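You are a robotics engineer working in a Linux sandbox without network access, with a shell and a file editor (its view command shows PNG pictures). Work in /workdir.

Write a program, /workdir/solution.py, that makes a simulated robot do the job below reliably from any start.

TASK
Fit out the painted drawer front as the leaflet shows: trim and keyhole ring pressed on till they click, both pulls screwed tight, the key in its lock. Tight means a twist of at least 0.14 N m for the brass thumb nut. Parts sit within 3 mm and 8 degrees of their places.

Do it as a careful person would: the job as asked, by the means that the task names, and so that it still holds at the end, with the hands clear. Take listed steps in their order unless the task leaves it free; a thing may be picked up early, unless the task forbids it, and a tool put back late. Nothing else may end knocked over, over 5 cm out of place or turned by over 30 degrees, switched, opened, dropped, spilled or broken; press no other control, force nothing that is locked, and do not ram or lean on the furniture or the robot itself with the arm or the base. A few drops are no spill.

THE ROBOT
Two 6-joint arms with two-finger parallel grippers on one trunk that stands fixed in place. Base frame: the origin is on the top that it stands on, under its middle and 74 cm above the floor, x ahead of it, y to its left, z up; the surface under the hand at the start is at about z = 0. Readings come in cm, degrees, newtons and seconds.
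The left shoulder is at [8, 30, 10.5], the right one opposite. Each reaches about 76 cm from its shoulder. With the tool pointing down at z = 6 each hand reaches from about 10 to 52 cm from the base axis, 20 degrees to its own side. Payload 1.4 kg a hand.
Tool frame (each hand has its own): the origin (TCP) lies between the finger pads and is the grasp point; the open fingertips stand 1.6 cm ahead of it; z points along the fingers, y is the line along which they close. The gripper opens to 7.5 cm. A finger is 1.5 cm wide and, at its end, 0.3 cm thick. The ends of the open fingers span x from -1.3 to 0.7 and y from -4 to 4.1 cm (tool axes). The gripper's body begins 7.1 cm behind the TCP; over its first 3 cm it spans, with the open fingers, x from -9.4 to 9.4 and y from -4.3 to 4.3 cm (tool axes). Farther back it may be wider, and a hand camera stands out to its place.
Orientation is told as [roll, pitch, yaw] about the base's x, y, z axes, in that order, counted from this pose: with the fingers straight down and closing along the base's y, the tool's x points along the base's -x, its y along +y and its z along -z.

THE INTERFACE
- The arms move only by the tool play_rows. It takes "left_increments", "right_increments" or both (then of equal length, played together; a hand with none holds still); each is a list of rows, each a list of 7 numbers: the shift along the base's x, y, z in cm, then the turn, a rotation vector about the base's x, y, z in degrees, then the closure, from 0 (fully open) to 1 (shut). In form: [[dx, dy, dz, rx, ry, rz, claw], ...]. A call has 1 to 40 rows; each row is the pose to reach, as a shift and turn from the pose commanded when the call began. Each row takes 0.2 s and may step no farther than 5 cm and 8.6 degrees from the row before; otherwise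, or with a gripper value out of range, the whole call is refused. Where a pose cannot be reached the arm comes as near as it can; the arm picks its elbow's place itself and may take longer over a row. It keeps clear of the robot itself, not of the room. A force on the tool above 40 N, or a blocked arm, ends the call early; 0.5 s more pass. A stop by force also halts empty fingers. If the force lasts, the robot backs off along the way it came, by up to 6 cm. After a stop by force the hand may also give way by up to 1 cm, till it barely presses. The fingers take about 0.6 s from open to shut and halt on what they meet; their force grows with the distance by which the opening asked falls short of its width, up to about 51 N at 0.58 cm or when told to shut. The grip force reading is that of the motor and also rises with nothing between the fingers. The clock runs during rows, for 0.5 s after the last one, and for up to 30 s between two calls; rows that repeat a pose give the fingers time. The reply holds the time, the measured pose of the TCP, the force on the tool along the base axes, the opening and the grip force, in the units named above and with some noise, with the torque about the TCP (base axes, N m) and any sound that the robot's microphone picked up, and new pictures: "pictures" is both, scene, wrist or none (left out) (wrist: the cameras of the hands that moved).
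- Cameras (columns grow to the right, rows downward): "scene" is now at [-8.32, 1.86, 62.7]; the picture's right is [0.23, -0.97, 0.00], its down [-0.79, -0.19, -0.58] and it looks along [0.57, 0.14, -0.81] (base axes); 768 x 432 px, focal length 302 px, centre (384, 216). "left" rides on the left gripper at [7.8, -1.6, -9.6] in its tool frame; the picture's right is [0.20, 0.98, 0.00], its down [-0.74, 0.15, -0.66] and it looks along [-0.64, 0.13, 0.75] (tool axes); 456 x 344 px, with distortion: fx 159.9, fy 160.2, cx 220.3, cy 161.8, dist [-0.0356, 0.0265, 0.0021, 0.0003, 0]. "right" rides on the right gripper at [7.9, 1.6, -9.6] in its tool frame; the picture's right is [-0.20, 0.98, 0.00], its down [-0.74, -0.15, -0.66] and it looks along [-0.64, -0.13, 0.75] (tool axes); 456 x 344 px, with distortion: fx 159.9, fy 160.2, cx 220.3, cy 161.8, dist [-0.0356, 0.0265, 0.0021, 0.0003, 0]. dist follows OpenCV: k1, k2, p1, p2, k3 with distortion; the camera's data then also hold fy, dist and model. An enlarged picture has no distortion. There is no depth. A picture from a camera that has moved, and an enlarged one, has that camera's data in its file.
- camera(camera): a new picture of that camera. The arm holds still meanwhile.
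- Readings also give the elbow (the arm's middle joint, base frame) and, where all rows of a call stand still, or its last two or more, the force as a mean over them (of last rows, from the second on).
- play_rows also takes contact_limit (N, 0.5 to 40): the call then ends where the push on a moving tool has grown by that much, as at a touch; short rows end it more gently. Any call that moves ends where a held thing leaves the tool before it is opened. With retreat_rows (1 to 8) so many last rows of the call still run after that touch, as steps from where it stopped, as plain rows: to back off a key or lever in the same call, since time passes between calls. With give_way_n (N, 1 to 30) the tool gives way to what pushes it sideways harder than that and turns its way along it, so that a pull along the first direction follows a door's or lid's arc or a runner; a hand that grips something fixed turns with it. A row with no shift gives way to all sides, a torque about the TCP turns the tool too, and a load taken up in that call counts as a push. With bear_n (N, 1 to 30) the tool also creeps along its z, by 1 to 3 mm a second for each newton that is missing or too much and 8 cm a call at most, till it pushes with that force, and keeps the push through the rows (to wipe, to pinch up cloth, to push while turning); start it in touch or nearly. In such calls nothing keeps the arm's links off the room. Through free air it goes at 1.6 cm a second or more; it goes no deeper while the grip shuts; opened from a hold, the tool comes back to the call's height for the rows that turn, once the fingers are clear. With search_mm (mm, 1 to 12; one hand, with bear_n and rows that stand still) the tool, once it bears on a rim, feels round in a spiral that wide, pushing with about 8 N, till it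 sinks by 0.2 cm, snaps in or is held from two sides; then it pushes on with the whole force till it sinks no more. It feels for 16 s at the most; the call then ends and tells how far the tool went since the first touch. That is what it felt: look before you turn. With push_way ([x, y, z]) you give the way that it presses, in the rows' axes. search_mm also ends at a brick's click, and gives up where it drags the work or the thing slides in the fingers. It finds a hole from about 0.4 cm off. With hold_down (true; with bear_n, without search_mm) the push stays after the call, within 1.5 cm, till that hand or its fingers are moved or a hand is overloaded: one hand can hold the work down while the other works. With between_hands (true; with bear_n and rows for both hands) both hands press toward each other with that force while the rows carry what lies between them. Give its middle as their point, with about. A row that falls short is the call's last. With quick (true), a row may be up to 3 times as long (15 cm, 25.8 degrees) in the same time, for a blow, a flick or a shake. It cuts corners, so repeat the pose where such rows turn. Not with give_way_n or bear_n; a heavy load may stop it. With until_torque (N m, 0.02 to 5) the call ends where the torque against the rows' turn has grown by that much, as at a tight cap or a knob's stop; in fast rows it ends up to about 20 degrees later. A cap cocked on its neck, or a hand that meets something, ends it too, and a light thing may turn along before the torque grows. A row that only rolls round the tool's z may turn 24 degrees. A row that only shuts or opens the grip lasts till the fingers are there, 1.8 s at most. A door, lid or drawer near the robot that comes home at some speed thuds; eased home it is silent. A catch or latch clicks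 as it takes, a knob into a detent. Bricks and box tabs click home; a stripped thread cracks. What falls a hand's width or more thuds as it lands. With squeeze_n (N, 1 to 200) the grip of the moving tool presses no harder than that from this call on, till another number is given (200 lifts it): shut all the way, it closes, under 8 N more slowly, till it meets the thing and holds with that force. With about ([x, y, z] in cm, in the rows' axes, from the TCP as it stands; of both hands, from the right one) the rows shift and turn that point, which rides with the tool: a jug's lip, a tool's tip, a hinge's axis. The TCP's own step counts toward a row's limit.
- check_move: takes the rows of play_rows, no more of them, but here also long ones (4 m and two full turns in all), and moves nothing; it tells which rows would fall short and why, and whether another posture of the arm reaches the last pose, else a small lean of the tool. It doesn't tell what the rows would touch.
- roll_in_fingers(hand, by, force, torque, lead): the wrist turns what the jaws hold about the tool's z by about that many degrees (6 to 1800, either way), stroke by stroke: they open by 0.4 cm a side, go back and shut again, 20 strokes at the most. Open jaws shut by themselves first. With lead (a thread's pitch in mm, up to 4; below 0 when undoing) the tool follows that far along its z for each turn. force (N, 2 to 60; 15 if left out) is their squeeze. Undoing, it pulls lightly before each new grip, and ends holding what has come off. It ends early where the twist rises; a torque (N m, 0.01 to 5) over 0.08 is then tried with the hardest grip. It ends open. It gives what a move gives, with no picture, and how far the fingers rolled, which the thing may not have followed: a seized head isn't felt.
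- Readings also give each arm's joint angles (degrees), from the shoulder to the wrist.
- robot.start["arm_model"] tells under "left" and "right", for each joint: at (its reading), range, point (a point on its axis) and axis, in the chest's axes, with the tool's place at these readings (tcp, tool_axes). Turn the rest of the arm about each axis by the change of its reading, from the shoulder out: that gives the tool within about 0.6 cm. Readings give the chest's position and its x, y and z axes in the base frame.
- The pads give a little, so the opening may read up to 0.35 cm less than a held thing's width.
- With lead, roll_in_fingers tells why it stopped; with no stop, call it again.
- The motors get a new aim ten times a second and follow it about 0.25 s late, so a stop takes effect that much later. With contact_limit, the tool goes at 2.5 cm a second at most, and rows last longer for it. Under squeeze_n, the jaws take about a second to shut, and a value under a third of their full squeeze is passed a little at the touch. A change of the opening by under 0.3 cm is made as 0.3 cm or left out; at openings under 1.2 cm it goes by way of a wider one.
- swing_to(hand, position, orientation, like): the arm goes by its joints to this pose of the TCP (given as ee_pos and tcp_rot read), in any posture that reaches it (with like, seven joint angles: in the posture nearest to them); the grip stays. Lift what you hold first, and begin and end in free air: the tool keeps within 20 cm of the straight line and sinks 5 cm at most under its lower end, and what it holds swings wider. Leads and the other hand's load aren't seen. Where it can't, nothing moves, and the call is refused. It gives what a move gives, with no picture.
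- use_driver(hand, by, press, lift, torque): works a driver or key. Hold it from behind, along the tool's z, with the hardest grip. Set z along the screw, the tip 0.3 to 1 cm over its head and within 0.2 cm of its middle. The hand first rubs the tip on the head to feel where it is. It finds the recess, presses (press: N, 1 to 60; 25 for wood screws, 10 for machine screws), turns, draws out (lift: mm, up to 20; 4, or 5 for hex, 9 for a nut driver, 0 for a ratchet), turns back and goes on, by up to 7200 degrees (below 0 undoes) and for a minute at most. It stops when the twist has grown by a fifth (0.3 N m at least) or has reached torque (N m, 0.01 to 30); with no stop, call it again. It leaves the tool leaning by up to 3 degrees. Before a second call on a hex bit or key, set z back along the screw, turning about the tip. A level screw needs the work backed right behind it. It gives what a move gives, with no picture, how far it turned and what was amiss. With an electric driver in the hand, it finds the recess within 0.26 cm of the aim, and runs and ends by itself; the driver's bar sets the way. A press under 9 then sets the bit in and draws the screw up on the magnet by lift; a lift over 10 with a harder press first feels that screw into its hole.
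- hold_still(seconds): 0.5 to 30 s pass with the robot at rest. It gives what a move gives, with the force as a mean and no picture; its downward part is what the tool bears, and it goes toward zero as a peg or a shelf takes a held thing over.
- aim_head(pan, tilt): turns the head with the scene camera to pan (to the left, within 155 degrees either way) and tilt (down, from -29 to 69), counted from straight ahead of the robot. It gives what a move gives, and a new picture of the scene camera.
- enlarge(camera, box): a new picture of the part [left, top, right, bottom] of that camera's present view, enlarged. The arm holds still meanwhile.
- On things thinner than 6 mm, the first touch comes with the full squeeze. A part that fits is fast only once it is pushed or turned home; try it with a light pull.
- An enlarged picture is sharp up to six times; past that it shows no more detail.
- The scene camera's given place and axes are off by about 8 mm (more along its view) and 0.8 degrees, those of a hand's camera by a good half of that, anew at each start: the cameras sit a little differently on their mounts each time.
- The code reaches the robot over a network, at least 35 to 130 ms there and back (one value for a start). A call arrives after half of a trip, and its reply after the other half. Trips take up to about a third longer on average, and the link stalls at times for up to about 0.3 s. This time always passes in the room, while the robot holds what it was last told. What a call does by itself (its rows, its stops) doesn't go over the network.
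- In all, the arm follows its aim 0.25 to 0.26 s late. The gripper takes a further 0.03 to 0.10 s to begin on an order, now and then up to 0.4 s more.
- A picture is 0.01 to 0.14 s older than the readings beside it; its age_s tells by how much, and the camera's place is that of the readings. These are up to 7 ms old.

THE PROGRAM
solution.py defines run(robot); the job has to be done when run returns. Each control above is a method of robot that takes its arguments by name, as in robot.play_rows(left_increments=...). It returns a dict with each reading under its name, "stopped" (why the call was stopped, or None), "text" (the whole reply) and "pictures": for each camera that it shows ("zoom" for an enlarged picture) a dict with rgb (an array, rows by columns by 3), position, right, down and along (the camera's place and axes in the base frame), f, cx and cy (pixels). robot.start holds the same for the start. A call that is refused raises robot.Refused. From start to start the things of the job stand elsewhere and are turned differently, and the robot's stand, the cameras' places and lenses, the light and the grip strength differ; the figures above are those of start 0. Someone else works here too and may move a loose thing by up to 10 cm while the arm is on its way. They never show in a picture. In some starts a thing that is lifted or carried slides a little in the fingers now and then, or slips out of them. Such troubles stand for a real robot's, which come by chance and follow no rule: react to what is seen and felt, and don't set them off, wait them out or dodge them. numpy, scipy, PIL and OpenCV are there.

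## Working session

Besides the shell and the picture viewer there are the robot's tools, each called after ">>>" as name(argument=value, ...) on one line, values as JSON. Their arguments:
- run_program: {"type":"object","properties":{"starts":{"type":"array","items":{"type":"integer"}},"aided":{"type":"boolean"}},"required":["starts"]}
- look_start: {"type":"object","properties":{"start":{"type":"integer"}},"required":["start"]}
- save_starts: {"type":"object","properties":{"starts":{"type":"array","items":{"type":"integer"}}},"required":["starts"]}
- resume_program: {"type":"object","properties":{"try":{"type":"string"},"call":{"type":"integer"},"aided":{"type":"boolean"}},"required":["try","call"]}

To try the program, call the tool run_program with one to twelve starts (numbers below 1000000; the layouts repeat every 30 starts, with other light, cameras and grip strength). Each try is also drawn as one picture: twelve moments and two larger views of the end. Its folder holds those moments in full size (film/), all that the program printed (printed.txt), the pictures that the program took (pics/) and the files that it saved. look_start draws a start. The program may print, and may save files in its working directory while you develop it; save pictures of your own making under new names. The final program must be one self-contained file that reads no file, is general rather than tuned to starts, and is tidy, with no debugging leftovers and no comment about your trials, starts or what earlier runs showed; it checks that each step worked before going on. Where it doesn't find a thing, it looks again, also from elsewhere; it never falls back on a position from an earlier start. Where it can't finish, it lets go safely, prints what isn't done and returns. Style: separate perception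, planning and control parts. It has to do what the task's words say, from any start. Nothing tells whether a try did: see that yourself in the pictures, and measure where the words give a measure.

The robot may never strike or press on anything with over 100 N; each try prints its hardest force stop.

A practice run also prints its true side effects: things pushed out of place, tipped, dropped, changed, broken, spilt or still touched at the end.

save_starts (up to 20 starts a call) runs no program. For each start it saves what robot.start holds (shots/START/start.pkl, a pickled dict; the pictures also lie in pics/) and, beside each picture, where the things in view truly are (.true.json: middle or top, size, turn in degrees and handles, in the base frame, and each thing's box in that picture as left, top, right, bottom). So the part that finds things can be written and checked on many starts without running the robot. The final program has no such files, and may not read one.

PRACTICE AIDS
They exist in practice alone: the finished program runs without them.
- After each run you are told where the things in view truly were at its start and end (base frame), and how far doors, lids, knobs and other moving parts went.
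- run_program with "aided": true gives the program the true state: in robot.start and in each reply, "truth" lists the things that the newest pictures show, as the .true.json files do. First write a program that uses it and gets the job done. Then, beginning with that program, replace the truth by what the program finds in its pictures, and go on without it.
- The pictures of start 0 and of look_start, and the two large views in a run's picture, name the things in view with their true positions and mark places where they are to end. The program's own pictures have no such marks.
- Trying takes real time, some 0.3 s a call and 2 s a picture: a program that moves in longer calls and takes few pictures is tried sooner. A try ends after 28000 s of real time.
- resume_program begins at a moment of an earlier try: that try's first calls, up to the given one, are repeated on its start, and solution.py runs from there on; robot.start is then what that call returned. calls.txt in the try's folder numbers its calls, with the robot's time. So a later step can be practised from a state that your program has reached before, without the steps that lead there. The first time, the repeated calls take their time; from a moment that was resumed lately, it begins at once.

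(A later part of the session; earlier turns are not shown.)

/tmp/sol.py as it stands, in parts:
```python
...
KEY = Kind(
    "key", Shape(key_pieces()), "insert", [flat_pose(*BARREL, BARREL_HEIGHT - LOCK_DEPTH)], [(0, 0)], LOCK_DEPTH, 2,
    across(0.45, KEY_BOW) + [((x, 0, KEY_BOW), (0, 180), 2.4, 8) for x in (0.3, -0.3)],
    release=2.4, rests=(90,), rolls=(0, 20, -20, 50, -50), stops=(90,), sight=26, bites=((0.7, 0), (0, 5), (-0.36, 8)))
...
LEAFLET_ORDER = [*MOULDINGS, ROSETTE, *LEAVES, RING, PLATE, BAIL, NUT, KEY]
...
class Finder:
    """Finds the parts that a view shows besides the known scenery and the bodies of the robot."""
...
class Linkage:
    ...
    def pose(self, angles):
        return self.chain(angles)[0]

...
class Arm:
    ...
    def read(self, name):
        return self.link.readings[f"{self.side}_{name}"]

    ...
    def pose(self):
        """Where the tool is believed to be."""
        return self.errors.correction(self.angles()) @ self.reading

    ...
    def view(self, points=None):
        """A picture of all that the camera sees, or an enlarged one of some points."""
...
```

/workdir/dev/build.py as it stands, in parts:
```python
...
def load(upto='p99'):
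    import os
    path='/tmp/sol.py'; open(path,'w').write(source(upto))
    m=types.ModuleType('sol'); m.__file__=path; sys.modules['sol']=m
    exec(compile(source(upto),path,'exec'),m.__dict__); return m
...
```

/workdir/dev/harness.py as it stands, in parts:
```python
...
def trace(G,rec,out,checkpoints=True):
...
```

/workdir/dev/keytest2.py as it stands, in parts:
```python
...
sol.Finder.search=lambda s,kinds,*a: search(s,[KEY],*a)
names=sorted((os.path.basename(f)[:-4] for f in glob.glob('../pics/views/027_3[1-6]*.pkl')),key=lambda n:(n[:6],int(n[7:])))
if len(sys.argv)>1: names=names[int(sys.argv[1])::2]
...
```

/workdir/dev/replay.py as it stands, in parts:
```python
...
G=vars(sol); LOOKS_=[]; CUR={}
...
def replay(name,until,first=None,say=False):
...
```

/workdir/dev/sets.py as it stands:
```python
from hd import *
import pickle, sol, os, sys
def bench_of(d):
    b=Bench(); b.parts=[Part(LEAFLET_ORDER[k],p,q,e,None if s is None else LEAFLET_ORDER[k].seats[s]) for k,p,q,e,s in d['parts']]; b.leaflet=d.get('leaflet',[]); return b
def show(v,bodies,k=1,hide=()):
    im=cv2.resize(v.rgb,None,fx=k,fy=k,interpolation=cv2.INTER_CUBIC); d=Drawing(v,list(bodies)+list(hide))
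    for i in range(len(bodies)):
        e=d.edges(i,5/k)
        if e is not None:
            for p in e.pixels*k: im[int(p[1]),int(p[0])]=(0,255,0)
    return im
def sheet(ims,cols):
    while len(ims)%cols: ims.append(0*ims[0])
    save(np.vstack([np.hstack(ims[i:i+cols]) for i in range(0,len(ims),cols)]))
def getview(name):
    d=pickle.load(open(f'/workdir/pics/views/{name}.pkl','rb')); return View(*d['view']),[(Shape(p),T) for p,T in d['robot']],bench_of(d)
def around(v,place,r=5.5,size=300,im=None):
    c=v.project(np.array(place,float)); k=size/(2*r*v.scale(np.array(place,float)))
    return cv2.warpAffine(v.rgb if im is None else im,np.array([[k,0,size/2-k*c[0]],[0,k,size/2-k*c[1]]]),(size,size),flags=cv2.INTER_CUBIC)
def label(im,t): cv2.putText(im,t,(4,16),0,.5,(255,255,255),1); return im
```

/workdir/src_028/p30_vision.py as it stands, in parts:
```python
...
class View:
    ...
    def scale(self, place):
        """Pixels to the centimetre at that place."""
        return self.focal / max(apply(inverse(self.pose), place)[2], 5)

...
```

>>> run_program(starts=[41,42,43,44,45,46,47,48,49,62,66], aided=true)

```text
start 41: the program ran to its end; ended at 2033 s after 1931 calls; force stops 0; side effects: none; picture: runs/028_start41/film.png
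truly, at the start (base frame, cm): brass back plate middle [22.0, 51.5, 2.9], turned -90.0 degrees; brass bail pull middle [28.1, 50.5, 2.2], turned -90.0 degrees; brass back plate middle [22.0, -17.5, 2.9], turned -90.0 degrees; brass bail pull middle [28.1, -16.5, 2.2], turned -90.0 degrees; drawer key middle [49.5, -21.5, 4.3], turned -90.0 degrees; long moulding middle [43.8, 17.0, 2.1], turned -90.0 degrees; short moulding middle [40.0, 46.0, 2.1], turned -90.0 degrees; left carved leaf middle [37.3, 55.5, 2.0], turned -90.0 degrees; corner rosette middle [56.1, 42.8, 0.7], turned 139.0 degrees; corner rosette middle [49.3, 48.5, 2.1], turned -90.0 degrees; brass thumb nut middle [56.8, 60.1, 0.9], turned -91.0 degrees; brass thumb nut middle [44.3, 60.3, 1.2], turned -10.0 degrees; long moulding middle [48.6, 17.0, 2.1], turned -90.0 degrees; short moulding middle [38.9, -11.8, 2.1], turned 67.0 degrees; right carved leaf middle [36.8, -22.9, 2.0], turned 153.0 degrees; corner rosette middle [48.0, -6.6, 2.1], turned 125.0 degrees
truly, at the end (base frame, cm): brass back plate middle [30.7, 30.5, 4.1], turned -91.0 degrees; brass bail pull middle [29.0, 33.5, 4.5], turned -94.0 degrees; brass back plate middle [30.8, 3.5, 4.1], turned -90.0 degrees; brass bail pull middle [28.6, 3.5, 4.2], turned -90.0 degrees; drawer key middle [45.4, -13.0, 2.2], turned -79.0 degrees; long moulding middle [22.0, 17.0, 4.1], turned -90.0 degrees; short moulding middle [29.1, 39.1, 4.1], turned -90.0 degrees; left carved leaf middle [29.7, 21.4, 4.1], turned -90.0 degrees; corner rosette middle [36.2, -5.1, 4.1], turned -180.0 degrees; corner rosette middle [36.2, 39.1, 4.1], turned 179.0 degrees; brass thumb nut middle [30.7, 33.7, 5.7], turned -31.0 degrees; brass thumb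 nut middle [30.7, 27.3, 5.7], turned 43.0 degrees; long moulding middle [36.2, 17.0, 4.1], turned -90.0 degrees; short moulding middle [29.1, -5.1, 4.1], turned 90.0 degrees; right carved leaf middle [29.7, 12.5, 4.1], turned -90.0 degrees; corner rosette middle [22.0, -5.1, 4.1], turned 180.0 degrees
left: BK
setbacks 9 t 2033 calls 1931 cpu 253 rss 309

start 42: the program ran to its end; ended at 2142 s after 2086 calls; force stops 0; side effects: none; picture: runs/028_start42/film.png
truly, at the start (base frame, cm): brass back plate middle [22.0, 36.5, 2.9], turned -90.0 degrees; brass bail pull middle [28.1, 35.5, 2.2], turned -90.0 degrees; brass back plate middle [22.0, -32.5, 2.9], turned -90.0 degrees; brass bail pull middle [28.1, -31.5, 2.2], turned -90.0 degrees; drawer key middle [49.5, -36.5, 4.3], turned -90.0 degrees; long moulding middle [43.8, 2.0, 2.1], turned -90.0 degrees; short moulding middle [40.0, 31.0, 2.1], turned -90.0 degrees; left carved leaf middle [37.3, 40.5, 2.0], turned -90.0 degrees; corner rosette middle [48.5, 27.0, 2.1], turned -90.0 degrees; corner rosette middle [49.3, 33.5, 2.1], turned -90.0 degrees; brass thumb nut middle [31.0, 49.4, 1.0], turned -166.0 degrees; brass thumb nut middle [44.5, 41.0, 2.6], turned 90.0 degrees; long moulding middle [48.6, 2.0, 2.1], turned -90.0 degrees; short moulding middle [17.0, -27.4, 0.7], turned 177.0 degrees; right carved leaf middle [37.3, -36.5, 2.0], turned -90.0 degrees; corner rosette middle [44.1, -25.7, 2.1], turned 102.0 degrees
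truly, at the end (base frame, cm): brass back plate middle [30.7, 15.4, 4.1], turned -91.0 degrees; brass bail pull middle [28.6, 15.5, 4.2], turned -91.0 degrees; brass back plate middle [30.7, -11.5, 4.1], turned -91.0 degrees; brass bail pull middle [28.7, -11.6, 4.2], turned -90.0 degrees; drawer key middle [43.2, -17.0, 1.7], turned -94.0 degrees; long moulding middle [36.3, 2.0, 4.1], turned -90.0 degrees; short moulding middle [29.2, 24.1, 4.1], turned -90.0 degrees; left carved leaf middle [33.4, 7.9, 4.7], turned 151.0 degrees; corner rosette middle [36.3, 24.1, 4.1], turned -90.0 degrees; corner rosette middle [22.1, 24.1, 4.1], turned -91.0 degrees; brass thumb nut middle [30.8, 18.7, 5.7], turned 166.0 degrees; brass thumb nut middle [30.8, 12.3, 5.7], turned -143.0 degrees; long moulding middle [22.1, 2.0, 4.1], turned -90.0 degrees; short moulding middle [29.2, -20.1, 4.1], turned -90.0 degrees; right carved leaf middle [29.7, -2.5, 4.1], turned -90.0 degrees; corner rosette middle [22.1, -20.1, 4.1], turned 45.0 degrees
left: lK
setbacks 11 t 2142 calls 2086 cpu 343 rss 232

start 43: the program ran to its end; ended at 1889 s after 1674 calls; force stops 0; side effects: none; picture: runs/028_start43/film.png
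truly, at the start (base frame, cm): brass back plate middle [22.0, 46.5, 2.9], turned -90.0 degrees; brass bail pull middle [28.1, 45.5, 2.2], turned -90.0 degrees; brass back plate middle [22.0, -22.5, 2.9], turned -90.0 degrees; brass bail pull middle [28.1, -21.5, 2.2], turned -90.0 degrees; drawer key middle [49.5, -26.5, 4.3], turned -90.0 degrees; long moulding middle [43.8, 12.0, 2.1], turned -90.0 degrees; short moulding middle [40.0, 41.0, 2.1], turned -90.0 degrees; left carved leaf middle [37.3, 50.5, 2.0], turned -90.0 degrees; corner rosette middle [48.5, 37.0, 2.1], turned -90.0 degrees; corner rosette middle [49.3, 43.5, 2.1], turned -90.0 degrees; brass thumb nut middle [44.5, 45.5, 2.6], turned 90.0 degrees; brass thumb nut middle [30.2, 57.0, 0.9], turned 16.0 degrees; long moulding middle [48.6, 12.0, 2.1], turned -90.0 degrees; short moulding middle [40.0, -17.0, 2.1], turned -90.0 degrees; right carved leaf middle [37.3, -26.5, 2.0], turned -90.0 degrees; corner rosette middle [50.3, -14.4, 2.1], turned -39.0 degrees
truly, at the end (base frame, cm): brass back plate middle [30.7, 25.4, 4.1], turned -90.0 degrees; brass bail pull middle [28.6, 25.4, 4.2], turned -89.0 degrees; brass back plate middle [30.8, -1.4, 4.1], turned -91.0 degrees; brass bail pull middle [28.7, -1.5, 4.2], turned -90.0 degrees; drawer key middle [31.4, 9.7, 4.6], turned -148.0 degrees; long moulding middle [22.1, 12.0, 4.1], turned -90.0 degrees; short moulding middle [29.1, 34.1, 4.1], turned -90.0 degrees; left carved leaf middle [29.7, 16.5, 4.1], turned -90.0 degrees; corner rosette middle [36.2, 34.1, 4.1], turned -45.0 degrees; corner rosette middle [22.0, 34.1, 4.1], turned -45.0 degrees; brass thumb nut middle [30.8, 22.3, 5.7], turned -128.0 degrees; brass thumb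 nut middle [30.8, 28.7, 5.7], turned 178.0 degrees; long moulding middle [36.3, 12.0, 4.1], turned -90.0 degrees; short moulding middle [29.2, -10.1, 4.1], turned -90.0 degrees; right carved leaf middle [29.7, 7.6, 4.1], turned -91.0 degrees; corner rosette middle [36.3, -10.1, 4.1], turned -44.0 degrees
left: K
setbacks 19 t 1889 calls 1674 cpu 362 rss 246

start 44: the program ran to its end; ended at 2104 s after 1934 calls; force stops 2, the hardest at 40 N; side effects: none; picture: runs/028_start44/film.png
truly, at the start (base frame, cm): brass back plate middle [22.0, 36.5, 2.9], turned -90.0 degrees; brass bail pull middle [28.1, 35.5, 2.2], turned -90.0 degrees; brass back plate middle [22.0, -32.5, 2.9], turned -90.0 degrees; brass bail pull middle [28.1, -31.5, 2.2], turned -90.0 degrees; drawer key middle [49.5, -36.5, 4.3], turned -90.0 degrees; long moulding middle [43.8, 2.0, 2.1], turned -90.0 degrees; short moulding middle [46.7, 33.8, 2.1], turned 67.0 degrees; left carved leaf middle [37.3, 40.5, 2.0], turned -90.0 degrees; corner rosette middle [48.5, 27.0, 2.1], turned -90.0 degrees; corner rosette middle [28.8, 43.7, 2.1], turned -113.0 degrees; brass thumb nut middle [47.8, 46.7, 1.1], turned 1.0 degrees; long moulding middle [48.6, 2.0, 2.1], turned -90.0 degrees; short moulding middle [37.8, -30.0, 2.1], turned -114.0 degrees; right carved leaf middle [37.3, -36.5, 2.0], turned -90.0 degrees; corner rosette middle [45.8, -22.1, 2.1], turned 159.0 degrees; corner rosette middle [52.6, -30.0, 1.5], turned 164.0 degrees
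truly, at the end (base frame, cm): brass back plate middle [30.7, 15.4, 4.1], turned -90.0 degrees; brass bail pull middle [28.6, 15.4, 4.2], turned -90.0 degrees; brass back plate middle [30.8, -11.5, 4.1], turned -90.0 degrees; brass bail pull middle [28.6, -11.6, 4.2], turned -89.0 degrees; drawer key middle [29.7, 2.0, 5.1], turned -90.0 degrees; long moulding middle [22.0, 2.0, 4.1], turned -90.0 degrees; short moulding middle [34.8, 28.9, 2.1], turned -80.0 degrees; left carved leaf middle [29.7, 6.4, 4.1], turned -90.0 degrees; corner rosette middle [36.2, 24.1, 4.1], turned 135.0 degrees; corner rosette middle [22.0, 24.1, 4.1], turned -135.0 degrees; brass thumb nut middle [30.7, 12.3, 5.7], turned -60.0 degrees; brass thumb nut middle [30.7, 18.7, 5.7], turned -111.0 degrees; long moulding middle [36.2, 2.0, 4.1], turned -90.0 degrees; short moulding middle [29.1, -20.1, 4.1], turned -90.0 degrees; right carved leaf middle [29.7, -2.5, 4.1], turned -90.0 degrees; corner rosette middle [36.2, -20.1, 4.1], turned 135.0 degrees
left: Sg
setbacks 6 t 2104 calls 1934 cpu 282 rss 301

start 45: the program ran to its end; ended at 1866 s after 1704 calls; force stops 0; side effects: none; picture: runs/028_start45/film.png
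truly, at the start (base frame, cm): brass back plate middle [22.0, 36.5, 2.9], turned -90.0 degrees; brass bail pull middle [28.1, 35.5, 2.2], turned -90.0 degrees; brass back plate middle [22.0, -32.5, 2.9], turned -90.0 degrees; brass bail pull middle [28.1, -31.5, 2.2], turned -90.0 degrees; drawer key middle [49.5, -36.5, 4.3], turned -90.0 degrees; long moulding middle [43.8, 2.0, 2.1], turned -90.0 degrees; short moulding middle [40.0, 31.0, 2.1], turned -90.0 degrees; left carved leaf middle [37.3, 40.5, 2.0], turned -90.0 degrees; corner rosette middle [49.5, 44.9, 1.6], turned -109.0 degrees; corner rosette middle [42.3, 25.8, 2.1], turned 154.0 degrees; brass thumb nut middle [44.5, 35.5, 2.6], turned 90.0 degrees; brass thumb nut middle [48.5, 28.2, 2.6], turned 27.0 degrees; long moulding middle [48.6, 2.0, 2.1], turned -90.0 degrees; short moulding middle [14.7, -14.6, 0.7], turned 177.0 degrees; right carved leaf middle [35.4, -37.0, 2.0], turned -170.0 degrees; corner rosette middle [48.5, -23.0, 2.1], turned -90.0 degrees
truly, at the end (base frame, cm): brass back plate middle [30.8, 15.3, 4.1], turned -89.0 degrees; brass bail pull middle [28.6, 15.3, 4.2], turned -90.0 degrees; brass back plate middle [30.7, -11.5, 4.1], turned -89.0 degrees; brass bail pull middle [28.6, -11.7, 4.2], turned -90.0 degrees; drawer key middle [41.6, -3.9, 1.7], turned -172.0 degrees; long moulding middle [22.0, 1.9, 4.1], turned -90.0 degrees; short moulding middle [29.1, 24.0, 4.1], turned -90.0 degrees; left carved leaf middle [29.7, 6.4, 4.1], turned -90.0 degrees; corner rosette middle [22.0, 24.0, 4.1], turned -136.0 degrees; corner rosette middle [36.2, 24.0, 4.1], turned -135.0 degrees; brass thumb nut middle [34.1, 24.2, 6.0], turned 172.0 degrees; brass thumb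 nut middle [30.7, 18.6, 5.7], turned 114.0 degrees; long moulding middle [36.2, 1.9, 4.1], turned -90.0 degrees; short moulding middle [29.1, -20.2, 4.1], turned 89.0 degrees; right carved leaf middle [29.7, -2.5, 4.1], turned -90.0 degrees; corner rosette middle [36.2, -20.2, 4.1], turned -90.0 degrees
left: NK
setbacks 10 t 1866 calls 1704 cpu 220 rss 245

start 46: the program ran to its end; ended at 2469 s after 2217 calls; force stops 0; side effects: none; picture: runs/028_start46/film.png
truly, at the start (base frame, cm): brass back plate middle [22.0, 46.5, 2.9], turned -90.0 degrees; brass bail pull middle [28.1, 45.5, 2.2], turned -90.0 degrees; brass back plate middle [22.0, -22.5, 2.9], turned -90.0 degrees; brass bail pull middle [28.1, -21.5, 2.2], turned -90.0 degrees; drawer key middle [49.5, -26.5, 4.3], turned -90.0 degrees; long moulding middle [43.8, 12.0, 2.1], turned -90.0 degrees; short moulding middle [40.0, 41.0, 2.1], turned -90.0 degrees; left carved leaf middle [36.7, 48.5, 2.0], turned -131.0 degrees; corner rosette middle [44.6, 36.1, 2.1], turned -70.0 degrees; corner rosette middle [52.4, 54.2, 1.6], turned 95.0 degrees; brass thumb nut middle [44.5, 45.5, 2.6], turned 90.0 degrees; brass thumb nut middle [28.3, 57.5, 0.9], turned -134.0 degrees; long moulding middle [48.6, 12.0, 2.1], turned -90.0 degrees; short moulding middle [40.0, -17.0, 2.1], turned -90.0 degrees; right carved leaf middle [37.3, -26.5, 2.0], turned -90.0 degrees; corner rosette middle [50.1, -31.0, 1.6], turned 56.0 degrees
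truly, at the end (base frame, cm): brass back plate middle [30.8, 25.5, 4.1], turned -90.0 degrees; brass bail pull middle [28.6, 25.5, 4.2], turned -89.0 degrees; brass back plate middle [30.8, -1.5, 4.1], turned -90.0 degrees; brass bail pull middle [28.5, -1.4, 4.2], turned -90.0 degrees; drawer key middle [29.6, 14.4, 5.3], turned -91.0 degrees; long moulding middle [22.1, 12.0, 4.1], turned -90.0 degrees; short moulding middle [29.2, 34.1, 4.1], turned -90.0 degrees; left carved leaf middle [29.7, 16.5, 4.1], turned -90.0 degrees; corner rosette middle [36.3, 34.1, 4.1], turned -50.0 degrees; corner rosette middle [22.1, 34.1, 4.1], turned 46.0 degrees; brass thumb nut middle [33.5, 3.5, 4.4], turned 5.0 degrees; brass thumb nut middle [30.8, 22.3, 5.7], turned 71.0 degrees; long moulding middle [36.3, 12.0, 4.1], turned -90.0 degrees; short moulding middle [29.1, -10.1, 4.1], turned -90.0 degrees; right carved leaf middle [29.7, 7.6, 4.1], turned -90.0 degrees; corner rosette middle [22.0, -10.1, 4.1], turned -178.0 degrees
left: NK
setbacks 21 t 2469 calls 2217 cpu 362 rss 299

start 47: the program ran to its end; ended at 3315 s after 2841 calls; force stops 0; side effects: none; picture: runs/028_start47/film.png
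truly, at the start (base frame, cm): brass back plate middle [22.0, 56.5, 2.9], turned -90.0 degrees; brass bail pull middle [28.1, 55.5, 2.2], turned -90.0 degrees; brass back plate middle [22.0, -12.5, 2.9], turned -90.0 degrees; brass bail pull middle [28.1, -11.5, 2.2], turned -90.0 degrees; drawer key middle [49.5, -16.5, 4.3], turned -90.0 degrees; long moulding middle [43.8, 22.0, 2.1], turned -90.0 degrees; short moulding middle [40.0, 51.0, 2.1], turned -90.0 degrees; left carved leaf middle [37.3, 60.5, 2.0], turned -90.0 degrees; corner rosette middle [50.6, 48.3, 2.1], turned 171.0 degrees; corner rosette middle [50.9, 54.0, 2.1], turned -75.0 degrees; brass thumb nut middle [51.7, 66.5, 1.1], turned -180.0 degrees; brass thumb nut middle [40.4, 55.3, 2.6], turned 68.0 degrees; long moulding middle [49.5, 23.9, 2.1], turned 96.0 degrees; short moulding middle [12.5, -8.1, 0.7], turned 94.0 degrees; right carved leaf middle [37.3, -16.5, 2.0], turned -90.0 degrees; corner rosette middle [48.5, -3.0, 2.1], turned -90.0 degrees
truly, at the end (base frame, cm): brass back plate middle [30.9, 35.4, 4.1], turned -92.0 degrees; brass bail pull middle [28.8, 35.4, 4.2], turned -90.0 degrees; brass back plate middle [30.9, 8.4, 4.1], turned -89.0 degrees; brass bail pull middle [28.8, 8.4, 4.2], turned -90.0 degrees; drawer key middle [29.8, 21.9, 5.1], turned 90.0 degrees; long moulding middle [34.6, 22.3, 4.1], turned -90.0 degrees; short moulding middle [29.3, 44.0, 4.1], turned -90.0 degrees; left carved leaf middle [29.8, 26.4, 4.1], turned -89.0 degrees; corner rosette middle [22.2, 44.0, 4.1], turned 45.0 degrees; corner rosette middle [36.4, 44.0, 4.1], turned -90.0 degrees; brass thumb nut middle [30.9, 32.2, 5.7], turned 58.0 degrees; brass thumb nut middle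 [30.9, 5.2, 5.7], turned -38.0 degrees; long moulding middle [49.5, 23.9, 2.1], turned 96.0 degrees; short moulding middle [29.3, -0.2, 4.1], turned 91.0 degrees; right carved leaf middle [28.8, 16.8, 5.3], turned -18.0 degrees; corner rosette middle [36.4, -0.2, 4.1], turned -90.0 degrees
left: LLr
setbacks 16 t 3314 calls 2841 cpu 517 rss 311

start 48: the program ran to its end; ended at 1714 s after 1369 calls; force stops 0; side effects: none; picture: runs/028_start48/film.png
truly, at the start (base frame, cm): brass back plate middle [17.0, 46.5, 2.9], turned -90.0 degrees; brass bail pull middle [23.1, 45.5, 2.2], turned -90.0 degrees; brass back plate middle [17.0, -22.5, 2.9], turned -90.0 degrees; brass bail pull middle [23.1, -21.5, 2.2], turned -90.0 degrees; drawer key middle [44.5, -26.5, 4.3], turned -90.0 degrees; long moulding middle [38.8, 12.0, 2.1], turned -90.0 degrees; short moulding middle [35.0, 41.0, 2.1], turned -90.0 degrees; left carved leaf middle [32.3, 50.5, 2.0], turned -90.0 degrees; corner rosette middle [40.6, 37.1, 2.1], turned -1.0 degrees; corner rosette middle [44.3, 43.5, 2.1], turned -90.0 degrees; brass thumb nut middle [45.5, 38.8, 2.6], turned -142.0 degrees; brass thumb nut middle [23.3, 57.0, 0.9], turned 28.0 degrees; long moulding middle [43.6, 12.0, 2.1], turned -90.0 degrees; short moulding middle [35.0, -17.0, 2.1], turned -90.0 degrees; right carved leaf middle [32.3, -26.5, 2.0], turned -90.0 degrees; corner rosette middle [43.5, -13.0, 2.1], turned -90.0 degrees
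truly, at the end (base frame, cm): brass back plate middle [25.8, 25.4, 4.1], turned -90.0 degrees; brass bail pull middle [23.6, 25.5, 4.2], turned -90.0 degrees; brass back plate middle [25.8, -1.6, 4.1], turned -90.0 degrees; brass bail pull middle [23.6, -1.6, 4.2], turned -90.0 degrees; drawer key middle [24.7, 11.9, 5.1], turned -90.0 degrees; long moulding middle [17.1, 12.0, 4.1], turned -90.0 degrees; short moulding middle [24.1, 34.1, 4.1], turned -90.0 degrees; left carved leaf middle [24.7, 16.4, 4.0], turned -89.0 degrees; corner rosette middle [31.2, 34.1, 4.1], turned 45.0 degrees; corner rosette middle [17.0, 34.1, 4.1], turned 136.0 degrees; brass thumb nut middle [25.8, 22.3, 5.7], turned -5.0 degrees; brass thumb nut middle [25.8, 28.7, 5.7], turned -58.0 degrees; long moulding middle [31.3, 12.0, 4.1], turned -90.0 degrees; short moulding middle [24.2, -10.1, 4.1], turned -90.0 degrees; right carved leaf middle [24.7, 7.5, 4.1], turned -90.0 degrees; corner rosette middle [17.1, -10.1, 4.1], turned 0.0 degrees
left: 
setbacks 6 t 1714 calls 1369 cpu 247 rss 227

start 49: the program ran to its end; ended at 2093 s after 1782 calls; force stops 0; side effects: none; picture: runs/028_start49/film.png
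truly, at the start (base frame, cm): brass back plate middle [22.0, 51.5, 2.9], turned -90.0 degrees; brass bail pull middle [28.1, 50.5, 2.2], turned -90.0 degrees; brass back plate middle [22.0, -17.5, 2.9], turned -90.0 degrees; brass bail pull middle [28.1, -16.5, 2.2], turned -90.0 degrees; drawer key middle [49.5, -21.5, 4.3], turned -90.0 degrees; long moulding middle [43.8, 17.0, 2.1], turned -90.0 degrees; short moulding middle [40.0, 46.0, 2.1], turned -90.0 degrees; left carved leaf middle [36.6, 54.9, 2.0], turned -126.0 degrees; corner rosette middle [48.5, 42.0, 2.1], turned -90.0 degrees; corner rosette middle [49.3, 48.5, 2.1], turned -90.0 degrees; brass thumb nut middle [44.5, 50.5, 2.6], turned 90.0 degrees; brass thumb nut middle [44.5, 56.0, 2.6], turned 90.0 degrees; long moulding middle [48.6, 17.0, 2.1], turned -90.0 degrees; short moulding middle [40.0, -12.0, 2.1], turned -90.0 degrees; right carved leaf middle [37.3, -21.5, 2.0], turned -90.0 degrees; corner rosette middle [49.3, -7.2, 2.1], turned -28.0 degrees
truly, at the end (base frame, cm): brass back plate middle [30.7, 30.7, 4.1], turned -90.0 degrees; brass bail pull middle [28.6, 30.5, 4.2], turned -91.0 degrees; brass back plate middle [30.7, 3.6, 4.1], turned -91.0 degrees; brass bail pull middle [28.6, 3.5, 4.2], turned -89.0 degrees; drawer key middle [29.4, 14.7, 5.3], turned -90.0 degrees; long moulding middle [22.0, 17.1, 4.1], turned -90.0 degrees; short moulding middle [29.1, 39.2, 4.1], turned -90.0 degrees; left carved leaf middle [29.7, 21.5, 4.1], turned -90.0 degrees; corner rosette middle [36.2, 39.2, 4.1], turned -90.0 degrees; corner rosette middle [22.0, 39.2, 4.1], turned -90.0 degrees; brass thumb nut middle [30.7, 27.4, 5.7], turned -63.0 degrees; brass thumb nut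 middle [30.7, 33.8, 5.7], turned -44.0 degrees; long moulding middle [36.2, 17.1, 4.1], turned -90.0 degrees; short moulding middle [29.1, -5.0, 4.1], turned -90.0 degrees; right carved leaf middle [29.7, 12.6, 4.1], turned -90.0 degrees; corner rosette middle [22.0, -5.0, 4.1], turned 45.0 degrees
left: K
setbacks 22 t 2093 calls 1782 cpu 421 rss 255

start 62: the program ran to its end; ended at 1970 s after 1905 calls; force stops 0; side effects: none; picture: runs/028_start62/film.png
truly, at the start (base frame, cm): brass back plate middle [17.0, 41.5, 2.9], turned -90.0 degrees; brass bail pull middle [23.1, 40.5, 2.2], turned -90.0 degrees; brass back plate middle [17.0, -27.5, 2.9], turned -90.0 degrees; brass bail pull middle [23.1, -26.5, 2.2], turned -90.0 degrees; drawer key middle [44.5, -31.5, 4.3], turned -90.0 degrees; long moulding middle [38.8, 7.0, 2.1], turned -90.0 degrees; short moulding middle [35.0, 36.0, 2.1], turned -90.0 degrees; left carved leaf middle [32.3, 45.5, 2.0], turned -90.0 degrees; corner rosette middle [43.5, 32.0, 2.1], turned -90.0 degrees; corner rosette middle [44.3, 38.5, 2.1], turned -90.0 degrees; brass thumb nut middle [38.8, 51.6, 1.1], turned 3.0 degrees; brass thumb nut middle [37.8, 32.5, 2.6], turned -104.0 degrees; long moulding middle [43.6, 7.0, 2.1], turned -90.0 degrees; short moulding middle [35.0, -22.0, 2.1], turned -90.0 degrees; right carved leaf middle [32.2, -33.2, 2.0], turned -52.0 degrees; corner rosette middle [46.0, -19.4, 2.1], turned -6.0 degrees
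truly, at the end (base frame, cm): brass back plate middle [25.7, 20.4, 4.1], turned -90.0 degrees; brass bail pull middle [23.5, 20.4, 4.2], turned -90.0 degrees; brass back plate middle [25.8, -6.7, 4.1], turned -90.0 degrees; brass bail pull middle [23.6, -6.6, 4.2], turned -90.0 degrees; drawer key middle [42.5, -18.7, 1.7], turned -34.0 degrees; long moulding middle [17.0, 6.9, 4.1], turned -90.0 degrees; short moulding middle [24.1, 29.0, 4.1], turned -90.0 degrees; left carved leaf middle [24.7, 11.4, 4.1], turned -90.0 degrees; corner rosette middle [31.2, 29.0, 4.1], turned -90.0 degrees; corner rosette middle [17.0, 29.0, 4.1], turned -45.0 degrees; brass thumb nut middle [25.7, 23.6, 5.7], turned -23.0 degrees; brass thumb nut middle [28.9, 21.2, 4.5], turned -96.0 degrees; long moulding middle [31.2, 6.9, 4.1], turned -90.0 degrees; short moulding middle [24.1, -15.2, 4.1], turned -90.0 degrees; right carved leaf middle [24.7, 2.5, 4.1], turned -90.0 degrees; corner rosette middle [31.2, -15.2, 4.1], turned -45.0 degrees
left: NK
setbacks 13 t 1970 calls 1905 cpu 300 rss 298

start 66: the program ran to its end; ended at 1841 s after 1626 calls; force stops 0; side effects: none; picture: runs/028_start66/film.png
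truly, at the start (base frame, cm): brass back plate middle [22.0, 56.5, 2.9], turned -90.0 degrees; brass bail pull middle [28.1, 55.5, 2.2], turned -90.0 degrees; brass back plate middle [22.0, -12.5, 2.9], turned -90.0 degrees; brass bail pull middle [28.1, -11.5, 2.2], turned -90.0 degrees; drawer key middle [49.5, -16.5, 4.3], turned -90.0 degrees; long moulding middle [43.8, 22.0, 2.1], turned -90.0 degrees; short moulding middle [40.0, 51.0, 2.1], turned -90.0 degrees; left carved leaf middle [37.3, 60.5, 2.0], turned -90.0 degrees; corner rosette middle [48.5, 47.0, 2.1], turned -90.0 degrees; corner rosette middle [49.3, 53.5, 2.1], turned -90.0 degrees; brass thumb nut middle [49.1, 65.2, 1.2], turned 153.0 degrees; brass thumb nut middle [41.1, 46.7, 2.6], turned 164.0 degrees; long moulding middle [48.6, 22.0, 2.1], turned -90.0 degrees; short moulding middle [40.0, -7.0, 2.1], turned -90.0 degrees; right carved leaf middle [37.3, -16.5, 2.0], turned -90.0 degrees; corner rosette middle [43.8, -2.4, 2.1], turned -42.0 degrees
truly, at the end (base frame, cm): brass back plate middle [30.7, 35.5, 4.1], turned -90.0 degrees; brass bail pull middle [28.5, 35.6, 4.2], turned -90.0 degrees; brass back plate middle [30.7, 8.6, 4.1], turned -90.0 degrees; brass bail pull middle [28.7, 8.6, 4.2], turned -90.0 degrees; drawer key middle [39.5, 16.4, 1.7], turned 180.0 degrees; long moulding middle [22.0, 22.0, 4.1], turned -90.0 degrees; short moulding middle [29.1, 44.1, 4.1], turned -90.0 degrees; left carved leaf middle [29.7, 26.5, 4.1], turned -90.0 degrees; corner rosette middle [36.2, 44.1, 4.1], turned -90.0 degrees; corner rosette middle [22.0, 44.1, 4.1], turned 0.0 degrees; brass thumb nut middle [30.7, 11.7, 5.7], turned -170.0 degrees; brass thumb nut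 middle [30.7, 38.7, 5.7], turned -36.0 degrees; long moulding middle [36.2, 22.0, 4.1], turned -90.0 degrees; short moulding middle [29.1, -0.1, 4.1], turned -90.0 degrees; right carved leaf middle [29.7, 17.6, 4.1], turned -90.0 degrees; corner rosette middle [36.2, -0.1, 4.1], turned -45.0 degrees
left: K
setbacks 12 t 1841 calls 1626 cpu 262 rss 258
```

```bash
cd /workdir
cat > dev/ft.sh <<'E'
#!/bin/bash
# ft.sh run_start from to [width]: short trace of a span of calls
awk -v a=$2 -v b=$3 '{if($1 ~ /^[0-9]+$/) n=$1; if(n>=a && n<=b) print}' /workdir/runs/${1/_/_start}/trace.txt | grep -E "=====|DROP|SETBACK|UNFINISHED|DRAGGED|TAKE OVER|PRESS AGAIN|HEARD [a-z]|plan |measure|set_gap 0.00|press |^       [a-z ]+ \[|${5:-XXX}" | awk '{if($1 ~ /^[0-9]+$/){$2="";$3=""};print}' | sed -E 's/\[ +/[/g; s/ +\]/]/g; s/([^0-9])0\.([0-9])/\1.\2/g; s/([0-9]\.[0-9])[0-9]([] ])/\1\2/g; s/loc\[[^]]*\]//; s/ d \[.*//; s/ F\[.*gap/ gap/; s/ s\[.*//; s/ (left|right) hand\).*//; s/ [0-9.]*s$//; s/  +/ /g; s/(short|long) moulding/\1/g; s/thumb //g; s/keyhole //g; s/stopped in row.*/slip/' | cut -c1-${4:-150}
E
chmod +x dev/ft.sh
for s in 41 42 43 44 45 46 47 48 49 62 66; do echo -n "$s: "; grep -E "=====|DROP|SETBACK|UNFINISHED" runs/028_start$s/trace.txt | awk '/=====/{if(d)printf "%s %s@%s sb%d %s| ",m,k,c,n,u; d=0;n=0;u="";m=""; k=$5;if($6!="cpu")k=k"_"substr($6,1,1); c=$1} /DROP/{d=1;m=m $5} /SETBACK/{n++; if(n>1)d=1} /UNFIN/{d=1;u="FAIL@"$1" "} END{if(d)printf "%s %s@%s sb%d %s",m,k,c,n,u; print ""}'; done
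```

```text
41: t rosette@186 sb1 | a back_p@614 sb1 | t bail@684 sb1 |  bail@736 sb0 FAIL@1021 | a thumb_n@1021 sb1 | l key@1550 sb5 FAIL@1930 
42: a rosette@282 sb1 | t left_l@494 sb1 FAIL@809 | l keyhole_r@837 sb1 | t back_p@896 sb1 | t thumb_n@1131 sb1 | t key@1739 sb4 FAIL@2085 
43: l rosette@174 sb1 | a right_l@356 sb1 | t keyhole_r@402 sb1 | l bail@538 sb1 | l thumb_n@623 sb1 | a key@1173 sb14 FAIL@1673 
44: t short_m@102 sb1 |  short_m@184 sb0 FAIL@474 | a keyhole_r@738 sb1 FAIL@1058 | l back_p@1058 sb1 | a bail@1174 sb1 | a thumb_n@1279 sb1 | l key@1782 sb1 
45: t long_m@9 sb1 | t rosette@211 sb1 | a left_l@377 sb1 | t thumb_n@673 sb1 | a thumb_n@795 sb1 |  thumb_n@1042 sb1 FAIL@1349 | t key@1349 sb4 FAIL@1703 
46: a short_m@196 sb1 | a rosette@284 sb1 | t right_l@506 sb1 | t keyhole_r@566 sb1 | t back_p@623 sb1 |  back_p@683 sb4 | t bail@798 sb1 |  thumb_n@988 sb4 |  thumb_n@1516 sb3 FAIL@1857 | a key@1857 sb4 FAIL@2216 
47: a long_m@36 sb1 FAIL@384 |  long_m@384 sb0 FAIL@715 | l rosette@802 sb1 |  right_l@1084 sb4 FAIL@1491 | a keyhole_r@1491 sb2 | a back_p@1847 sb1 | l thumb_n@2012 sb1 | t thumb_n@2165 sb1 | l key@2657 sb4 
48: s short_m@119 sb1 | t rosette@240 sb2 | a bail@644 sb1 | a thumb_n@729 sb1 | t key@1276 sb1 
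49: l short_m@127 sb1 | t left_l@352 sb1 | l keyhole_r@465 sb1 | t back_p@530 sb1 | t thumb_n@700 sb1 | a thumb_n@848 sb1 | a key@1261 sb14 FAIL@1781 
62: l long_m@28 sb1 | a rosette@190 sb1 | t keyhole_r@545 sb1 | l back_p@696 sb1 | l bail@800 sb1 | t thumb_n@896 sb1 |  thumb_n@1250 sb1 FAIL@1550 | l key@1550 sb5 FAIL@1904 
66: s short_m@112 sb1 | l right_l@382 sb1 | a keyhole_r@459 sb1 | a bail@592 sb1 | l thumb_n@758 sb1 | a thumb_n@885 sb1 | t key@1242 sb6 FAIL@1625 
```

```bash
cd /workdir; dev/ft.sh 028_41 684 760 130 | grep -vE "measure|set_gap" | head -12; echo; dev/ft.sh 028_42 494 600 130 | grep -vE "measure|set_gap"| head -6; echo; dev/ft.sh 028_44 102 200 130 | grep -vE "measure|set_gap"| head -9; echo;  dev/ft.sh 028_44 738 850 130 | grep -vE "measure|set_gap"| head -6; echo; dev/ft.sh 028_47 36 150 130 | grep -vE "measure|set_gap"| head -12; for s in 45 46 62; do echo; grep -E "DROP.*nut" runs/028_start$s/trace.txt; done; dev/ft.sh 028_46 988 1060 130 | grep -vE "set_gap" | head -20; grep -h "DROP.*key \[" runs/028_start*/trace.txt
```

```text
684 ===== bail cpu 119 rss 309
685 plan bail [1.0 33.5 -1.5] y0 t1 q.97 left cost 2.0 take [-3.2 33.4 -.13] y90 l1 -> seat [1.6 13.5 .5] y0 t0 [-2.7 13.4 1.8] y9
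688 plan bail [.99 33.4 -1.4] y-0 t0 q.96 left cost 1.3 take [-3.3 33.4 -.09] y90 l0 -> seat [1.6 13.5 .5] y0 t0 [-2.7 13.4 1.8] y
698 DROP t bail [2.3 15.7 4.3]
700 SETBACK the held thing left the tool
709 plan bail [1.0 -33.5 -1.5] y0 t1 q.71 right cost 3.9 take [-3.2 -33.7 -.13] y90 l8 -> seat [1.6 -13.5 .5] y0 t0 [-2.7 -13.6 1.
712 plan bail [.98 -33.4 -1.5] y-0 t0 q.94 right cost 2.4 take [-3.3 -33.8 -.08] y90 l15 -> seat [1.6 -13.5 .5] y0 t0 [-2.7 -13.8 
732 press 0 clicked False [0. 0. 0.] gap1.4 g56.3
736 ===== bail cpu 123 rss 309
 nut [15.9 -36.4 -.45] y163 t121 q.92 
 nut [15.8 -41.7 -2.1] y151 t1 q.87 

494 ===== left leaf cpu 83 rss 211
495 plan left leaf [8.1 38.6 -1.9] y0 t0 q.71 left cost 1.7 take [8.1 38.6 -.28] y22 l0 -> seat [.56 4.4 0.] y0 t0 [.51 4.4 1.7] y
498 plan left leaf [8.1 38.5 -1.9] y0 t0 q.96 left cost .1 take [8.0 38.5 -.25] y22 l0 -> seat [.56 4.4 0.] y0 t0 [.51 4.4 1.7] y2
508 DROP t left leaf [3.5 9.1 4.7]
510 SETBACK the held thing left the tool
 ring [20.3 38.5 -2.0] y42 t0 q.96 

102 ===== short cpu 18 rss 199
102 plan short [17.7 31.9 -1.9] y-113 t0 q.97 left cost 2.2 take [17.7 31.9 -.28] y-23 l0 -> seat [0. 22.1 0.] y-90 t0 [-.05 22.1 
105 plan short [17.5 31.8 -1.9] y-113 t3 q.88 left cost 1.5 take [17.4 31.7 -.24] y-23 l3 -> seat [0. 22.1 0.] y-90 t0 [-.05 22.1 
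116 DROP t short [5.3 23.7 3.5]
118 SETBACK the held thing left the tool
 short [5.6 27.2 -.73] y83 t174 q.69 
130 plan short [8.6 -32.0 -1.9] y-114 t1 q.71 right cost 2.0 take [8.6 -32.0 -.27] y-24 l1 -> seat [0. -22.1 0.] y-90 t0 [-.05 -22
 right leaf [8.1 -38.5 -2.0] y0 t1 q.97 
 nut [22.0 -26.9 -2.2] y164 t1 q.93 

738 ===== ring cpu 124 rss 301
739 plan ring [20.4 38.5 -1.9] y37 t1 q.94 left cost 2.2 take [20.2 38.4 -.26] y22 l8 -> seat [.4 0. 0.] y-60 t0 [.31 .16 1.7] y-6
742 plan ring [20.3 38.5 -1.9] y36 t0 q.84 left cost .4 take [20.1 38.4 -.28] y21 l8 -> seat [.4 0. 0.] y-60 t0 [.31 .16 1.7] y-60
754 DROP a ring [.55 -0. 2.3]
756 SETBACK the held thing left the tool
 short [5.6 26.9 -.77] y100 t178 q.96 

 bail [1.1 33.5 -1.6] y0 t1 q.91 
 back plate [-7.1 34.4 -1.0] y-1 t1 q.87 
36 ===== long cpu 19 rss 235
36 plan long [14.6 .02 -1.9] y-180 t0 q.71 left cost 2.6 take [14.6 -.04 -.27] y90 l0 -> seat [7.1 0. 0.] y180 t0 [7.1 -.05 1.7] y
39 plan long [14.5 -.1 -1.9] y180 t1 q.98 left cost 2.6 take [14.5 -.15 -.23] y90 l1 -> seat [7.1 0. 0.] y180 t0 [7.1 -.05 1.7] y9
42 plan long [14.6 .02 -1.8] y-180 t4 q.93 left cost 2.1 take [14.5 -.03 -.19] y90 l4 -> seat [7.1 0. 0.] y180 t0 [7.1 -.05 1.7] y
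55 DROP a long [6.6 -.04 1.8]
57 SETBACK the held thing left the tool
 long [4.1 -.04 .88] y1 t178 q.87 
65 plan long [4.1 -.04 .88] y1 t178 q.87 left cost .0 take [4.1 -.05 2.3] y-15 l0 -> STOP [1.6 .34 .88] y1 t178 [1.6 .33 2.3] y-15
68 plan long [4.1 0. 1.0] y1 t179 q.90 left cost .0 take [4.2 .01 2.5] y-15 l0 -> STOP [2.0 -1.2 1.0] y1 t179 [2.0 -1.2 2.5] y-15 
71 plan long [4.0 .06 1.6] y0 t179 q.89 left cost .0 take [4.0 .06 3.0] y-15 l0 -> STOP [5.5 2.0 1.6] y0 t179 [5.5 2.0 3.0] y-15 l

 689    748  1334 DROP t thumb nut [ 5.71 22.11  3.94]
 812    933  1712 DROP a thumb nut [  1.37 -10.27   2.45]


 910    880  1636 DROP t thumb nut [ 7.14 14.44  4.44]
988 ===== nut cpu 136 rss 299
989 plan nut [15.4 33.4 -2.1] y-136 t1 q.85 left cost 4.1 take [15.4 33.4 -.45] y44 l1 -> seat [1.6 -10.3 1.1] y-105 t0 [1.6 -10.2
992 measure m.96 -> nut [15.2 33.5 -1.9] y-137 t1 q.76
992 plan nut [15.2 33.5 -1.9] y-137 t1 q.76 left cost .6 take [15.2 33.4 -.3] y58 l1 -> seat [1.6 -10.3 1.1] y-105 t0 [1.6 -10.2 2
995 measure m.95 -> nut [15.2 33.5 -1.9] y56 t1 q.77
1027 SETBACK the nut isn't seen on its stud
1029 plan nut [1.6 -10.3 1.6] y0 t0 q1.0 left cost .5 take [1.5 -10.3 3.3] y30 l0 -> seat [1.6 -10.3 1.1] y-105 t0 [1.6 -10.2 2.7]
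1032 measure m.69/.69 -> nut [1.7 -10.1 1.7] y-1 t6 q.30
 nut [4.4 -7.9 1.1] y-94 t84 q.36 
1036 SETBACK the nut isn't where it was seen
 nut [3.9 -9.0 .37] y133 t1 q.45 
1044 plan nut [3.9 -9.0 .37] y133 t1 q.45 left cost 2.4 take [3.9 -9. 2.0] y-152 l1 -> seat [1.6 -10.3 1.1] y-30 t0 [1.5 -10.2 2.7
1047 measure m.68/.68 -> nut [3.5 -9.3 .26] y126 t4 q.41
 nut [3.5 -9.3 .26] y141 t4 q.41 
 nut [3.6 -9.3 .24] y142 t4 q.51 
1051 plan nut [3.6 -9.3 .29] y142 t4 q.51 left cost 1.6 take [3.8 -9.3 1.9] y-143 l4 -> seat [1.6 -10.3 1.1] y-105 t0 [1.6 -10.2 2
1054 measure m.63/.65 -> nut [3.6 -9.2 .23] y-141 t7 q.35
1561   1733  3079 DROP l key [ 20.34 -38.44   0.25]
1752   1910  3596 DROP t key [ 17.26 -19.11   3.18]
1189   1367  2745 DROP a key [0.65 0.16 1.76]
1793   1974  3675 DROP l key [ 20.24 -38.51  -0.03]
1362   1599  2932 DROP t key [ 6.83 -6.59  2.5 ]
1873   2142  3674 DROP a key [ 0.31 -0.4   1.18]
2668   3074  5684 DROP l key [ 20.16 -38.56  -0.02]
1288   1589  3172 DROP t key [ 8.99 -7.67  3.83]
1278   1550  2995 DROP a key [0.76 0.08 1.92]
1560   1676  3144 DROP l key [ 20.25 -38.48  -0.16]
1256   1465  2841 DROP t key [ 8.48 -8.35  3.32]
```

```bash
cd /workdir/dev; cat > collect.py <<'E'
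"""collect.py run_start first until [key]: saves the views of all surveys of a replay to pics/views/"""
from replay import *
import pickle, drop, re
NAME,first,until=sys.argv[1],int(sys.argv[2]),int(sys.argv[3]); OUT=[]; sv=sol.survey
def survey(bench,view,robot,doubted=()):
    OUT.append(dict(name=NAME+'@%d'%CUR['r'].n,view=(view.rgb,view.focal,view.centre,view.pose.copy()),robot=[(s.pieces,T) for s,T in robot],leaflet=bench.leaflet,
      parts=[(LEAFLET_ORDER.index(p.kind),p.pose.copy(),p.quality,p.evidence,None if p.seat is None else [s is p.seat for s in p.kind.seats].index(True)) for p in bench.parts]))
    return sv(bench,view,robot,doubted)
sol.survey=survey
search=sol.Finder.search
if 'key' in sys.argv: sol.Finder.search=lambda s,kinds,*a: search(s,[KEY] if len(kinds)>1 else kinds,*a)
drop.replayed(G,'/workdir/runs/'+NAME.replace('_','_start'),CUR)
replay(NAME,until,first); print(NAME,[d['name'][7:] for d in OUT])
os.makedirs('../pics/views',exist_ok=True)
for d in OUT: pickle.dump(d,open('../pics/views/'+d['name']+'.pkl','wb'))
E
cat >> drop.py <<'E'
def replayed(G,folder,CUR):
    """Plays the recorded drops back, by the call numbers in the trace."""
    import re
    drops={int(n)-(1+(m=='s')):m for n,m in re.findall(r'(\d+) +\d+ +\d+ DROP (\w)',open(folder+'/trace.txt').read())}
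    play=G['Arm'].play
    def play2(s,steps,openings=None,free=False,**k):
        if CUR['r'].n not in drops: return play(s,steps,openings,free,**k)
        for _ in range(3+2*(drops[CUR['r'].n]=='s')): play(s,[np.zeros(6)],[0],True)
        return 'the held thing left the tool'
    G['Arm'].play=play2
E
cat > /tmp/jobs <<'E'
028_41 684 709
028_41 736 800
028_42 494 560
028_44 102 130
028_44 184 230
028_44 738 800
028_47 36 130
028_45 1042 1100
028_46 988 1060
028_62 896 921
028_62 1250 1300
028_41 1550 1620 key
028_42 1739 1790 key
028_43 1173 1260 key
028_45 1349 1410 key
028_46 1857 1920 key
028_49 1261 1340 key
028_62 1550 1610 key
028_66 1242 1320 key
028_47 2657 2760 key
028_45 673 699
E
sed -i 's#/tmp/sol.py#/tmp/sol.py#' tools.py; grep -n "sol" tools.py | head; cat /tmp/jobs | xargs -P1 -L1 python3 collect.py 2>&1 | tail -30
```

```text
4:from sol import *
028_41 ['708']
028_41 ['744', '750', '757', '764', '770', '776', '782', '788', '794', '800']
028_42 ['518', '524', '530', '536', '542', '548', '554', '560']
028_44 ['126']
028_44 ['202', '222']
028_44 ['764', '770', '776', '782', '788', '794', '800']
028_47 ['65', '89', '114']
028_45 ['1046', '1050', '1058', '1066', '1072', '1078', '1084', '1090', '1096']
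028_46 ['1032', '1036', '1044', '1047', '1051']
028_62 ['920']
028_62 ['1256', '1262', '1268', '1274', '1281', '1287', '1294', '1300']
028_41 ['1580', '1583', '1587', '1595', '1603', '1609', '1615']
028_42 ['1762', '1768', '1774', '1780', '1786']
028_43 ['1199', '1203', '1207', '1215', '1223', '1226', '1230', '1238', '1241', '1245', '1249', '1257']
028_45 ['1372', '1380', '1386', '1392', '1398', '1404', '1410']
028_46 ['1883', '1889', '1895', '1902', '1908', '1915']
028_49 ['1289', '1294', '1298', '1307', '1315', '1318', '1322', '1330', '1336']
028_62 ['1577', '1583', '1589', '1595', '1601', '1607']
028_66 ['1267', '1275', '1281', '1287', '1293', '1300', '1306', '1313', '1319']
028_47 ['2687', '2691', '2695', '2699', '2720', '2724', '2732', '2740', '2744', '2760']
028_45 ['699']
```

```bash
cd /workdir/dev; cat > t.py <<'E'
from sets import *
C=[('028_41@708',(0,16,1),'bail'),('028_42@518',(4,6,1),'leaf'),('028_44@126',(5.6,27,-1),'short'),('028_44@764',(1,0,0),'ring'),
('028_47@65',(5,0,1),'long'),('028_45@699',(5,22,2),'nut'),('028_46@1036',(4,-8.5,1),'nut'),('028_62@920',(4.7,14.2,1),'nut'),
('028_43@1199',(2,-2,1),'key'),('028_49@1289',(0,-2,1),'key'),('028_66@1267',(10.3,-5.6,-1.7),'key'),('028_41@1580',(16.2,-30,-1.2),'key'),
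('028_42@1762',(14,-19,-1.7),'key'),('028_45@1372',(12.4,-5.9,-1.7),'key'),('028_46@1883',(0.4,2.4,1.9),'key'),('028_62@1577',(18.3,-25.7,-1.7),'key')]
ims=[]
for n,p,k in C:
    v,r,b=getview(n); ims.append(label(around(v,p,6.5),n+' '+k+' s%.0f'%v.scale(np.array(p))))
sheet(ims,4)
E
python3 t.py
```

```text
(no output)
```

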